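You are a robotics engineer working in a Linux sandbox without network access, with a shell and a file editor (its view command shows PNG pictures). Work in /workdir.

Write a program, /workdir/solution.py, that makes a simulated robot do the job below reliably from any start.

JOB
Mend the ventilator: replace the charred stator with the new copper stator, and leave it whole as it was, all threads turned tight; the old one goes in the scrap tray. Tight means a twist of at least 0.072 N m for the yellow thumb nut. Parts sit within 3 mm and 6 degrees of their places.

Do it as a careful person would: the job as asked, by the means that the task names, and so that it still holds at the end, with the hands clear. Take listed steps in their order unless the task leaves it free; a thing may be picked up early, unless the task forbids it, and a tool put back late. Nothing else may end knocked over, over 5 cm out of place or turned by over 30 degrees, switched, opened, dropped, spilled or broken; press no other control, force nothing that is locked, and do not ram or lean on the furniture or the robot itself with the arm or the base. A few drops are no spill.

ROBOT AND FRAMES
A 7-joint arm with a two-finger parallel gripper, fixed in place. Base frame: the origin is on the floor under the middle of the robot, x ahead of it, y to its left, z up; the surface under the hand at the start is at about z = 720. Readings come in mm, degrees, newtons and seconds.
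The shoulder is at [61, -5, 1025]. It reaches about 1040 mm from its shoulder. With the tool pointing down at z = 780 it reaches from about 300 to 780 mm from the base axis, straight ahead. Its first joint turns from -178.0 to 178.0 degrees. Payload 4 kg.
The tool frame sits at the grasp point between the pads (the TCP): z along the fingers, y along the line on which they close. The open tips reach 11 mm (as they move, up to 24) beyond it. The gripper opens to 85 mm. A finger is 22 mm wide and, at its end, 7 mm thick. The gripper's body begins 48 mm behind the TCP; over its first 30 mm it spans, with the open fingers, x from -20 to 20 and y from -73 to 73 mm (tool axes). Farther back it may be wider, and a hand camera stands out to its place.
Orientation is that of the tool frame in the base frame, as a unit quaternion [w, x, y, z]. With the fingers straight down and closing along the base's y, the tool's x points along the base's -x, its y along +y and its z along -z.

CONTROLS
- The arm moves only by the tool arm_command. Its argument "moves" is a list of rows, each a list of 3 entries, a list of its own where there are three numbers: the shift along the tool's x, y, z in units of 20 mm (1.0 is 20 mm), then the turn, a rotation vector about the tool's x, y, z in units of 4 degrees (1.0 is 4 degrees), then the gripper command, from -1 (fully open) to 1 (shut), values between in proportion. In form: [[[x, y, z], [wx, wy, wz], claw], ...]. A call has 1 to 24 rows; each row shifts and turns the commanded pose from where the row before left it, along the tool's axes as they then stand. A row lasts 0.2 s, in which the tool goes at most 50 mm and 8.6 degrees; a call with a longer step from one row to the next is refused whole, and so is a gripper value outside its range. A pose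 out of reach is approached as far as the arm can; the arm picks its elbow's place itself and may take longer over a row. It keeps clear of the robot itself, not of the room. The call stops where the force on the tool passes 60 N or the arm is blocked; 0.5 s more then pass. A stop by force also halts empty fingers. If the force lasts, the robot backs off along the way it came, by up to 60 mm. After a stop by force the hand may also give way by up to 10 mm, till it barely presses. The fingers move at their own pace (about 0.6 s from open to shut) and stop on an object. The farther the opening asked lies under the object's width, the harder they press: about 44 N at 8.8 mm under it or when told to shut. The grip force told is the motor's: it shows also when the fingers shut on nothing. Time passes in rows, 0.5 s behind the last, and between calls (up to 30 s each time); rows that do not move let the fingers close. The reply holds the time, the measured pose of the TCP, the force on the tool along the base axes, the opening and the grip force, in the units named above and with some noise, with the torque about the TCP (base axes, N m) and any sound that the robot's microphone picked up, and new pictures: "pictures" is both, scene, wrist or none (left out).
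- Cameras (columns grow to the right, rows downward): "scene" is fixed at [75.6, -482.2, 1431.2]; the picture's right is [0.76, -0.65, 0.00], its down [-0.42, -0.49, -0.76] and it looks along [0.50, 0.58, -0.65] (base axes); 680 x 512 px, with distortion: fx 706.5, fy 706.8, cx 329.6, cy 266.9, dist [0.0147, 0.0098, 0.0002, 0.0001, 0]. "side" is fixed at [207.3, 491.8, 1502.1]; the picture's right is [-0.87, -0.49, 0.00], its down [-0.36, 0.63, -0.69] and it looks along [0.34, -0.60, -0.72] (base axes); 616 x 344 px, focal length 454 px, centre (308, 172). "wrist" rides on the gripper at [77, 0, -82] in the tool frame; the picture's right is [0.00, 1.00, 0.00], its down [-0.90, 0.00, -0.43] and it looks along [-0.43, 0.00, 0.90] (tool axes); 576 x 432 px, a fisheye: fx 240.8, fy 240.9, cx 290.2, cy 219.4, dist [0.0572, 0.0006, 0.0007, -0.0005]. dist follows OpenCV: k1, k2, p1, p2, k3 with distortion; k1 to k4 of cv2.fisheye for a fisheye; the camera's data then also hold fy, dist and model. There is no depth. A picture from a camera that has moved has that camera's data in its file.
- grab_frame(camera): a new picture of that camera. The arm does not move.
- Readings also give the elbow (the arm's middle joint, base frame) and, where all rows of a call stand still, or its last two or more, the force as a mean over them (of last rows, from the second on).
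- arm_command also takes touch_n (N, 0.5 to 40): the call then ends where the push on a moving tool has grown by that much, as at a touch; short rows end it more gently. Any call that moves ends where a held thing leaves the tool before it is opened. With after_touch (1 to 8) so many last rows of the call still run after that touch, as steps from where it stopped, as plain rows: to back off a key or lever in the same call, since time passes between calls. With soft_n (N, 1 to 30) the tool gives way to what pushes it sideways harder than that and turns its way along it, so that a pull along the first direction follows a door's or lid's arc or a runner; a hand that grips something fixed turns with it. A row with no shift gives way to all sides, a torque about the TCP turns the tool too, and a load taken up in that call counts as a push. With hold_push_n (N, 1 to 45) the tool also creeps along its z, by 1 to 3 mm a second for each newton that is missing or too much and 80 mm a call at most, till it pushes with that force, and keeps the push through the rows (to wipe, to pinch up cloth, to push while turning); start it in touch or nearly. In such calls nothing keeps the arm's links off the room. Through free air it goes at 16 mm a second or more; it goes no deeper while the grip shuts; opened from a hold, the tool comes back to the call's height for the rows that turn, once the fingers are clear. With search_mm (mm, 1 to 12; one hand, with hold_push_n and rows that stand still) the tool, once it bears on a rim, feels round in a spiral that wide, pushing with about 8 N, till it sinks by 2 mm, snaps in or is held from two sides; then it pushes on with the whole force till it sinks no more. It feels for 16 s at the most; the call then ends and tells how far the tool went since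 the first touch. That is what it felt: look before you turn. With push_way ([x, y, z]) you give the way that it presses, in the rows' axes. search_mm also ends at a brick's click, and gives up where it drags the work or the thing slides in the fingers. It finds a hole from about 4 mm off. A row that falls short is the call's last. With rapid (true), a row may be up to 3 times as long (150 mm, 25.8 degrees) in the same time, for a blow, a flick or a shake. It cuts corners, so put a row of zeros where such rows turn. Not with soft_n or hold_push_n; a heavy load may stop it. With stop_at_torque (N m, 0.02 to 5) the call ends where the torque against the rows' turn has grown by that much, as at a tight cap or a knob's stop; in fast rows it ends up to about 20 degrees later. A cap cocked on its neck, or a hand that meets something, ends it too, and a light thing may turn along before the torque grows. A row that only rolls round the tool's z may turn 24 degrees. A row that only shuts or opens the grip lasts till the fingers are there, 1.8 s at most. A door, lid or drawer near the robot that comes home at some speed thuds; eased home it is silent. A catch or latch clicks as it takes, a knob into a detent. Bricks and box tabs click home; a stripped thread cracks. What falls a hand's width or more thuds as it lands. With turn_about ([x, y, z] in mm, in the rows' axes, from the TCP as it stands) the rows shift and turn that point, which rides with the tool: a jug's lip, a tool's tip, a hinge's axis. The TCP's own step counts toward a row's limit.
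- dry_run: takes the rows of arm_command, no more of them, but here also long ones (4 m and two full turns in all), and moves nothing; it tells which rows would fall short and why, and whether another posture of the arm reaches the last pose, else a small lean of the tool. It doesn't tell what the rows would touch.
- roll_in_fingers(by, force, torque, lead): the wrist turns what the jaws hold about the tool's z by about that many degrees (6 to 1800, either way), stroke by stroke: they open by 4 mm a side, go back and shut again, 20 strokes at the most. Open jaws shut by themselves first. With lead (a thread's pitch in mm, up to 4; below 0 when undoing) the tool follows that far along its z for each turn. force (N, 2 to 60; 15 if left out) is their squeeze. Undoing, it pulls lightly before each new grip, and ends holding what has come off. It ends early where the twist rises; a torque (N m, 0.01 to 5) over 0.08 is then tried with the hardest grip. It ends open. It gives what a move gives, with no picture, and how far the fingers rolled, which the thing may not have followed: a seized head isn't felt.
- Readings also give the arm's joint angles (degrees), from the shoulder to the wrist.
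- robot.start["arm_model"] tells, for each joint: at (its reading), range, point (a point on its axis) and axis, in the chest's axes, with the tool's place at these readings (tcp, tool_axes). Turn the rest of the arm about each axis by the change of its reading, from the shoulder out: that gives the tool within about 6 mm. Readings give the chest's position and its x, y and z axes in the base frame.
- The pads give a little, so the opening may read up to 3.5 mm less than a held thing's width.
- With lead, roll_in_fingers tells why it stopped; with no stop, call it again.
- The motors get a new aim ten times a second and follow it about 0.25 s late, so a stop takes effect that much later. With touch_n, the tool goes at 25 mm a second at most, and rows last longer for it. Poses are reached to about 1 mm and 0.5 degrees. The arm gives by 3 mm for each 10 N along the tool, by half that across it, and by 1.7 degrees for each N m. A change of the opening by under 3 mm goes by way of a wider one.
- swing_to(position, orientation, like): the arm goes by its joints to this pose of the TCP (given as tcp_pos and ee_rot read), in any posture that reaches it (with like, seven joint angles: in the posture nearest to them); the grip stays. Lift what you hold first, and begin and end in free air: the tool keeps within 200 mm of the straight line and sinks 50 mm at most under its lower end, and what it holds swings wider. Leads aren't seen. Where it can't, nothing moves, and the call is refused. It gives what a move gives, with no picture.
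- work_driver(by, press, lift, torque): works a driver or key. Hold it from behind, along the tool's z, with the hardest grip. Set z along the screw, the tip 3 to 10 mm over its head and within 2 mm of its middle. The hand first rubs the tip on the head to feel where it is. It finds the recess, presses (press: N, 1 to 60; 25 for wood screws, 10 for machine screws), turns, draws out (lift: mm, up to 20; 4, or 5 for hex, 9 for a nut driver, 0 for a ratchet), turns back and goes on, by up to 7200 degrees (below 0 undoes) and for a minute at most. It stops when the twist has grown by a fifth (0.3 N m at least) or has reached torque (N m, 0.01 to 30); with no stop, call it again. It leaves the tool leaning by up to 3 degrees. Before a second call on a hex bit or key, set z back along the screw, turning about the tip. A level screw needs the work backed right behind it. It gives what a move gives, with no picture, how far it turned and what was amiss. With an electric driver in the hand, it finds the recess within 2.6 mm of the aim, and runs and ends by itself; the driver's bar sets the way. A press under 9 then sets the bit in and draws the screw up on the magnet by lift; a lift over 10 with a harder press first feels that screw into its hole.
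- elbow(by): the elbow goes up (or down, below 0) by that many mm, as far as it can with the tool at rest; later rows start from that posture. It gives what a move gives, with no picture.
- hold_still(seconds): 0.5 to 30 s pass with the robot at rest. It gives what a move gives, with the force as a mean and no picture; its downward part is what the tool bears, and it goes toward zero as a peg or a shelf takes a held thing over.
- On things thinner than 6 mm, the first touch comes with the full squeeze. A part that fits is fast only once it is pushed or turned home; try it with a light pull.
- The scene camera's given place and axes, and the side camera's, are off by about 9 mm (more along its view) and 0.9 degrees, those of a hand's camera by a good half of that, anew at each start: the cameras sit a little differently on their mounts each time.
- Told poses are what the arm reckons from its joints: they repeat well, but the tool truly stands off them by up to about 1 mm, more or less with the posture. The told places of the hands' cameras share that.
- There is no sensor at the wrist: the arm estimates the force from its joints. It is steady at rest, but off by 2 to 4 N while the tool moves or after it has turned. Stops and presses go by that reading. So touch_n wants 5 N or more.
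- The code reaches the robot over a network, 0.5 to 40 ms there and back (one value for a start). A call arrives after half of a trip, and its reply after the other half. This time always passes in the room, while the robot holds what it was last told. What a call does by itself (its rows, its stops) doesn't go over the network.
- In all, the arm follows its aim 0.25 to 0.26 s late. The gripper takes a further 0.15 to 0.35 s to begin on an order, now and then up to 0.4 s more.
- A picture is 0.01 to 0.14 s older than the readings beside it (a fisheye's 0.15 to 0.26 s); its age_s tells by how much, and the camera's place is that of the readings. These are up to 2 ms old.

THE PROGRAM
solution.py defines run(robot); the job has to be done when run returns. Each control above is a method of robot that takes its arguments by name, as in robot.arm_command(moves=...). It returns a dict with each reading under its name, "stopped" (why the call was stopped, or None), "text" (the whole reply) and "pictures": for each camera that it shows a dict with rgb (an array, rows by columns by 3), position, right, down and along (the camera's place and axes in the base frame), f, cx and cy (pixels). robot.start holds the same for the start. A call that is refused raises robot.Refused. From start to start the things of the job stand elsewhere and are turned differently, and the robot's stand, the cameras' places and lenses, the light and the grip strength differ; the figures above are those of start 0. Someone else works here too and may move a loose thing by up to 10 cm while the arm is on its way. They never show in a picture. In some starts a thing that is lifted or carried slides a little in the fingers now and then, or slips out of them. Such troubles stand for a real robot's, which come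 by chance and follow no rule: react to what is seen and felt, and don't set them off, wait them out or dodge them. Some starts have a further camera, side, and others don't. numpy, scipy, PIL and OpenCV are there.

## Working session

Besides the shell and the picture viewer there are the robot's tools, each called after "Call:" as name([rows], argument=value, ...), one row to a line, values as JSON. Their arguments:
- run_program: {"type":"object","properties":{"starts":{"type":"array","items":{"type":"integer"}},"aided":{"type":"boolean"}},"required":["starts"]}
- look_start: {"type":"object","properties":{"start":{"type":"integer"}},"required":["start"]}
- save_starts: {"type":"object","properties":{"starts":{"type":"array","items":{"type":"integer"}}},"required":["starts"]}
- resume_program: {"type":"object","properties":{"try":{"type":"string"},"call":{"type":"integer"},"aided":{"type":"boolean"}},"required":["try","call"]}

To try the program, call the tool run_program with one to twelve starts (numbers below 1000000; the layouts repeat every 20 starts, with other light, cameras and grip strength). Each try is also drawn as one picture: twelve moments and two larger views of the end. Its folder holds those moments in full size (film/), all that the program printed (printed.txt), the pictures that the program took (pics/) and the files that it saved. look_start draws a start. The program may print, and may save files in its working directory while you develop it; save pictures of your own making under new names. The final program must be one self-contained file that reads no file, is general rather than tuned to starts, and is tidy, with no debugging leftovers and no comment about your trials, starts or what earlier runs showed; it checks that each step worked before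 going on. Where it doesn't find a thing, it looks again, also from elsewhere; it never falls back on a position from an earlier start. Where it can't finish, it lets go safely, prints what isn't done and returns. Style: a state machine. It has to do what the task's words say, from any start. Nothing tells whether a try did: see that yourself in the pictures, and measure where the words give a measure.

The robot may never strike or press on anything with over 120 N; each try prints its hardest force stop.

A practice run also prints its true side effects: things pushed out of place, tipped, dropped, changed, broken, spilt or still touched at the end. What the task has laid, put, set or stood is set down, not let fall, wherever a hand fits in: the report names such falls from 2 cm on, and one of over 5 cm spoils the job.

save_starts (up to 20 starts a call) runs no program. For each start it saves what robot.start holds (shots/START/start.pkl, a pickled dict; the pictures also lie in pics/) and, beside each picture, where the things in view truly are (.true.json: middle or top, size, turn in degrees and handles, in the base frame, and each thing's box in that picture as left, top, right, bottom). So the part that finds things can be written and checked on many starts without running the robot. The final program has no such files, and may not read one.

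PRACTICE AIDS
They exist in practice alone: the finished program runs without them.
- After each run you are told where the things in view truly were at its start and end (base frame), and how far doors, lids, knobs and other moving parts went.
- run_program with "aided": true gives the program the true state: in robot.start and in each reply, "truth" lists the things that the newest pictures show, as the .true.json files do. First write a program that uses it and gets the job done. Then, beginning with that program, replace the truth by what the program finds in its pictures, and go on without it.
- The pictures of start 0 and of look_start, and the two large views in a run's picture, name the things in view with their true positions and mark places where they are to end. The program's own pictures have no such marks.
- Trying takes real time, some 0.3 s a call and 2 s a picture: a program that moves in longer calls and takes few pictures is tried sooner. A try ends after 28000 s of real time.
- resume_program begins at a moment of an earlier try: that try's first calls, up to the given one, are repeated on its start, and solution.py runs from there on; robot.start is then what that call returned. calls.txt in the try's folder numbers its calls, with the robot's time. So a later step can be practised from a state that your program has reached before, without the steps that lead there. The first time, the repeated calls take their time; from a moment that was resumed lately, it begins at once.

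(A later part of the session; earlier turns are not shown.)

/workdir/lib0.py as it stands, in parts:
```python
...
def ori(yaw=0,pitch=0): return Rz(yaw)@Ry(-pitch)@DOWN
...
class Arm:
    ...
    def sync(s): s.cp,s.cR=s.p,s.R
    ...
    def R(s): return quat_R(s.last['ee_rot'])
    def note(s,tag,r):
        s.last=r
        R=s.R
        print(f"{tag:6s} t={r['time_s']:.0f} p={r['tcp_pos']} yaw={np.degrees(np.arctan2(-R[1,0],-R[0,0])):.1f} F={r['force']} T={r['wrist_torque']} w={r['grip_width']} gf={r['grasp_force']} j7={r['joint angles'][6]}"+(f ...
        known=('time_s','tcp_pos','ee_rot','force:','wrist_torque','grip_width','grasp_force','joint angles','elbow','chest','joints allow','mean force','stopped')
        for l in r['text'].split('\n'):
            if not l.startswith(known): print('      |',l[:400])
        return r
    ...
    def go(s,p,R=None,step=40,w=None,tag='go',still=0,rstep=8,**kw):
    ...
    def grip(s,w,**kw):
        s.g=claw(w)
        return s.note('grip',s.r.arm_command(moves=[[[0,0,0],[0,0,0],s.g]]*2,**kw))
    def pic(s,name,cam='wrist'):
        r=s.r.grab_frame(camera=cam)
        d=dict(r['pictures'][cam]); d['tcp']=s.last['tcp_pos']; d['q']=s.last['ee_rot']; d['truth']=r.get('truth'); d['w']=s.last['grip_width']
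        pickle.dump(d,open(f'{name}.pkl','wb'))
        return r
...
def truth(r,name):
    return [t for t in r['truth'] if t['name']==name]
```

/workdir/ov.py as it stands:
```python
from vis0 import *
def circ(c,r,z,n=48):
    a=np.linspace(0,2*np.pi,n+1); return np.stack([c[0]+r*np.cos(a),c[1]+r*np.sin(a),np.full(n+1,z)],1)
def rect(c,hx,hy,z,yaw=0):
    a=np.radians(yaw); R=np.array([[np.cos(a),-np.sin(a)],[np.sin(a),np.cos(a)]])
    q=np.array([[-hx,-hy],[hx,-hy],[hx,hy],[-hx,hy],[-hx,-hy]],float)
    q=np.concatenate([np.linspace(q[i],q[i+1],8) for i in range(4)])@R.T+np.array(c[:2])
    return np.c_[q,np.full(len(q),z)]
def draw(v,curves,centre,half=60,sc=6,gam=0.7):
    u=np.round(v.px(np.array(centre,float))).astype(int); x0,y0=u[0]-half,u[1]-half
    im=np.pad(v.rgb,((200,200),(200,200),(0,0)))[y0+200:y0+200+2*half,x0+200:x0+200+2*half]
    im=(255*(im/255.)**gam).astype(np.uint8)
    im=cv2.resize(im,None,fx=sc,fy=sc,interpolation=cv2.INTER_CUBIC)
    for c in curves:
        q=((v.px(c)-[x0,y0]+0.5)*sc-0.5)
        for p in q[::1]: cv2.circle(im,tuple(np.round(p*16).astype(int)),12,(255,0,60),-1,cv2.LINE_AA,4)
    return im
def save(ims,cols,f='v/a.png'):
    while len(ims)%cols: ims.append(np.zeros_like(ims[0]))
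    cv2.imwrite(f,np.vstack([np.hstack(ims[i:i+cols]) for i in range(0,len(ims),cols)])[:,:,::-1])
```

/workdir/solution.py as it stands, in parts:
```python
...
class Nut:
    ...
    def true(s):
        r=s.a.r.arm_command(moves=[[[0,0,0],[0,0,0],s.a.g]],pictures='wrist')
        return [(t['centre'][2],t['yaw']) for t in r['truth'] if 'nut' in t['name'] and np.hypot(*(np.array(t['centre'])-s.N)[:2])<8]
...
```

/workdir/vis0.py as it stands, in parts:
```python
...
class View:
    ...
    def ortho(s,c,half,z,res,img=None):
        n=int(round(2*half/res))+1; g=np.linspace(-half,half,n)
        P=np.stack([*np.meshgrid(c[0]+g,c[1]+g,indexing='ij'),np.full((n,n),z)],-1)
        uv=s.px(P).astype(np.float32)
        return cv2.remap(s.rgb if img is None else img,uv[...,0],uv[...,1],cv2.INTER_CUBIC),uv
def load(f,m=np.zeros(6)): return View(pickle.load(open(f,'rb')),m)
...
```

View /workdir/v/a.png

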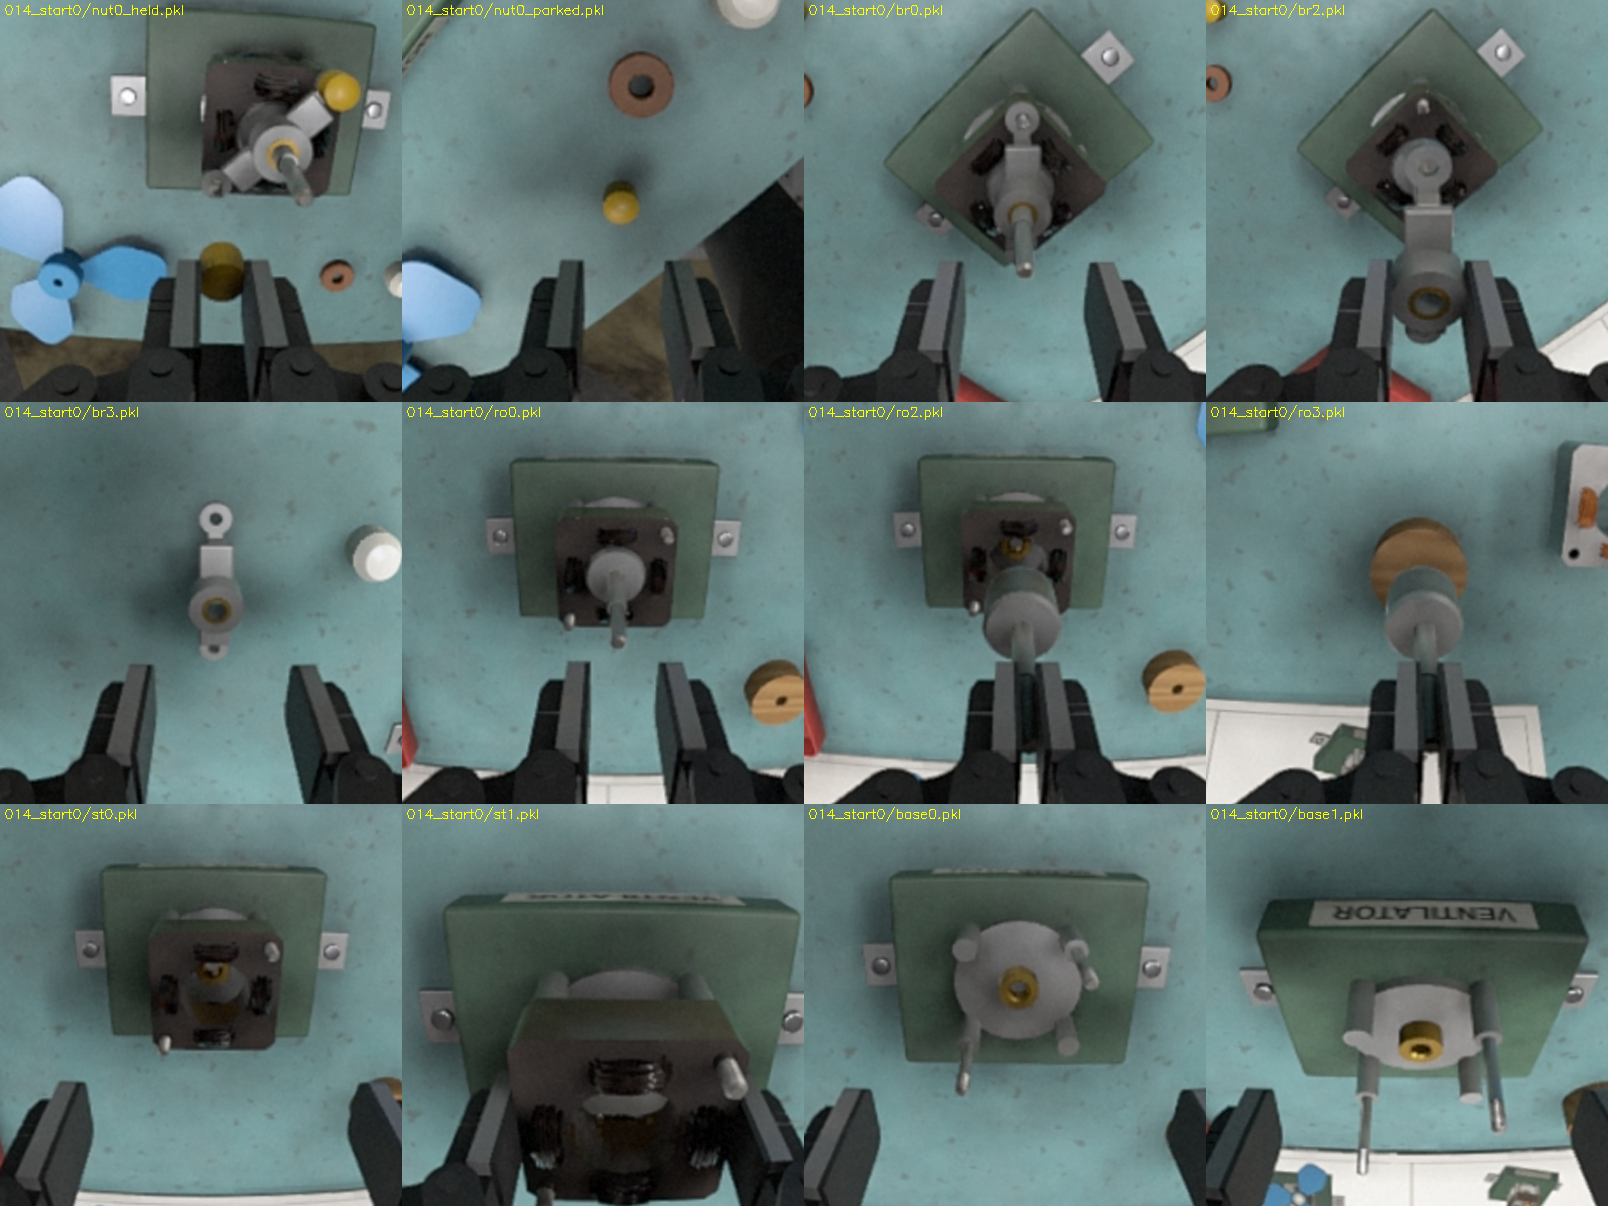

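```bash
cd /workdir; python3 -c "
from ov import *
import json,glob
ims=[]
for s in (0,1,6,10,13,3):
    d=pickle.load(open(f'shots/{s}/start.pkl','rb'))
    v=View(d['pictures']['wrist'])
    C=[t['centre'] for f in glob.glob(f'shots/{s}/pics/*.true.json') for t in json.load(open(f))['things'] if 'cap' in t['name']][0]
    o,_=v.ortho(C,500,720,2.0); o=np.ascontiguousarray(o[::-1,::-1])
    for k in range(0,501,50): cv2.line(o,(k,0),(k,500),(255,255,255) if k==250 else (90,90,90),1); cv2.line(o,(0,k),(500,k),(255,255,255) if k==250 else (90,90,90),1)
    cv2.putText(o,f'{s} {C}',(5,15),0,0.5,(255,255,0),1); ims.append(o)
save(ims,3)
"
cat > e13.py <<'EOF'
def run(robot):
    a=Arm(robot)
    C=np.array(truth(robot.start,'white nose cap')[0]['centre']); C[2]=0
    print('side' in robot.start['pictures'])
    def where(name):
        r=robot.arm_command(moves=[[[0,0,0],[0,0,0],a.g]],pictures='wrist'); a.last=r
        for t in r['truth']:
            if name in t['name']:
                print('   REL',name,np.round(a.R.T@(np.array(t['centre'])-a.p),1),t['yaw'],t['tilt'],'w',r['grip_width'],'abs',t['centre'],'t',r['time_s']); return np.array(t['centre']),t['yaw']
        print('   REL',name,'unseen'); return None,None
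    r=robot.swing_to(position=list(C+[0,0,990]),orientation=[0,0.7071,-0.7071,0],like=[0,20,0,85,0,75,-90]); a.note('swing',r); a.sync()
    for k,(dx,dy,yaw,z) in enumerate([(0,-90,90,990),(0,150,90,950),(-30,100,180,950),(-30,-100,180,950),(-20,-30,-90,950)]):
        if k==4: a.go(C+[dx,dy,z],ori(225))
        a.go(C+[dx,dy,z],ori(yaw),still=2); a.pic(f'sv{k}')
    a.go(C+[0,0,900],ori(180),w=40,still=2); a.pic('cap0'); where('cap')
    a.z(873); a.grip(0); where('cap'); a.z(900,step=8); where('cap')
    a.go(C+[-110,-110,900]); where('cap'); a.z(765); where('cap'); a.z(740,touch_n=5,step=3); a.grip(40); a.z(800,still=2); a.pic('cap1'); where('cap'); a.z(900)
    a.go(C+[0,0,900],ori(90),w=42,still=2); a.pic('imp0'); a.z(862); a.grip(0); where('impeller'); a.z(900,step=8); where('impeller')
    a.go(C+[-40,-190,900]); where('impeller'); a.z(780); where('impeller'); a.z(745,touch_n=5,step=3); a.grip(45); a.z(820,still=2); a.pic('imp1'); where('impeller'); a.z(900)
    a.go(C+[0,0,900],ori(135),w=40,still=2); a.pic('col0'); a.z(839.5); a.grip(0); where('collar'); a.z(890,step=10); where('collar')
    a.go(C+[-110,-50,890]); where('collar'); a.z(765); where('collar'); a.z(738,touch_n=5,step=3); a.grip(40); a.z(800,still=2); a.pic('col1'); where('collar'); a.z(900)
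    a.go(C+[0,150,950],ori(180),w=85)
    S,y=where('copper')
    if S is None: return
    a.go([S[0],S[1],850],still=2); a.pic('st0'); S,y=where('copper'); y=(y-135)%90+135
    a.go([S[0],S[1],800],ori(y),still=2); a.pic('st1'); a.z(752); a.grip(0); where('copper'); a.z(800,step=10); where('copper'); a.z(920); where('copper'); a.pic('st2')
    a.go(C+[0,0,920],ori(180)); where('copper'); a.go([S[0],S[1],920],ori(y)); where('copper'); a.z(775); where('copper'); a.z(745,touch_n=6,step=3); a.grip(85); a.z(900)
    a.go(C+[-30,-100,950],ori(180),still=2); a.pic('end')
EOF
cat lib0.py e13.py > solution.py
```

```text
(no output)
```

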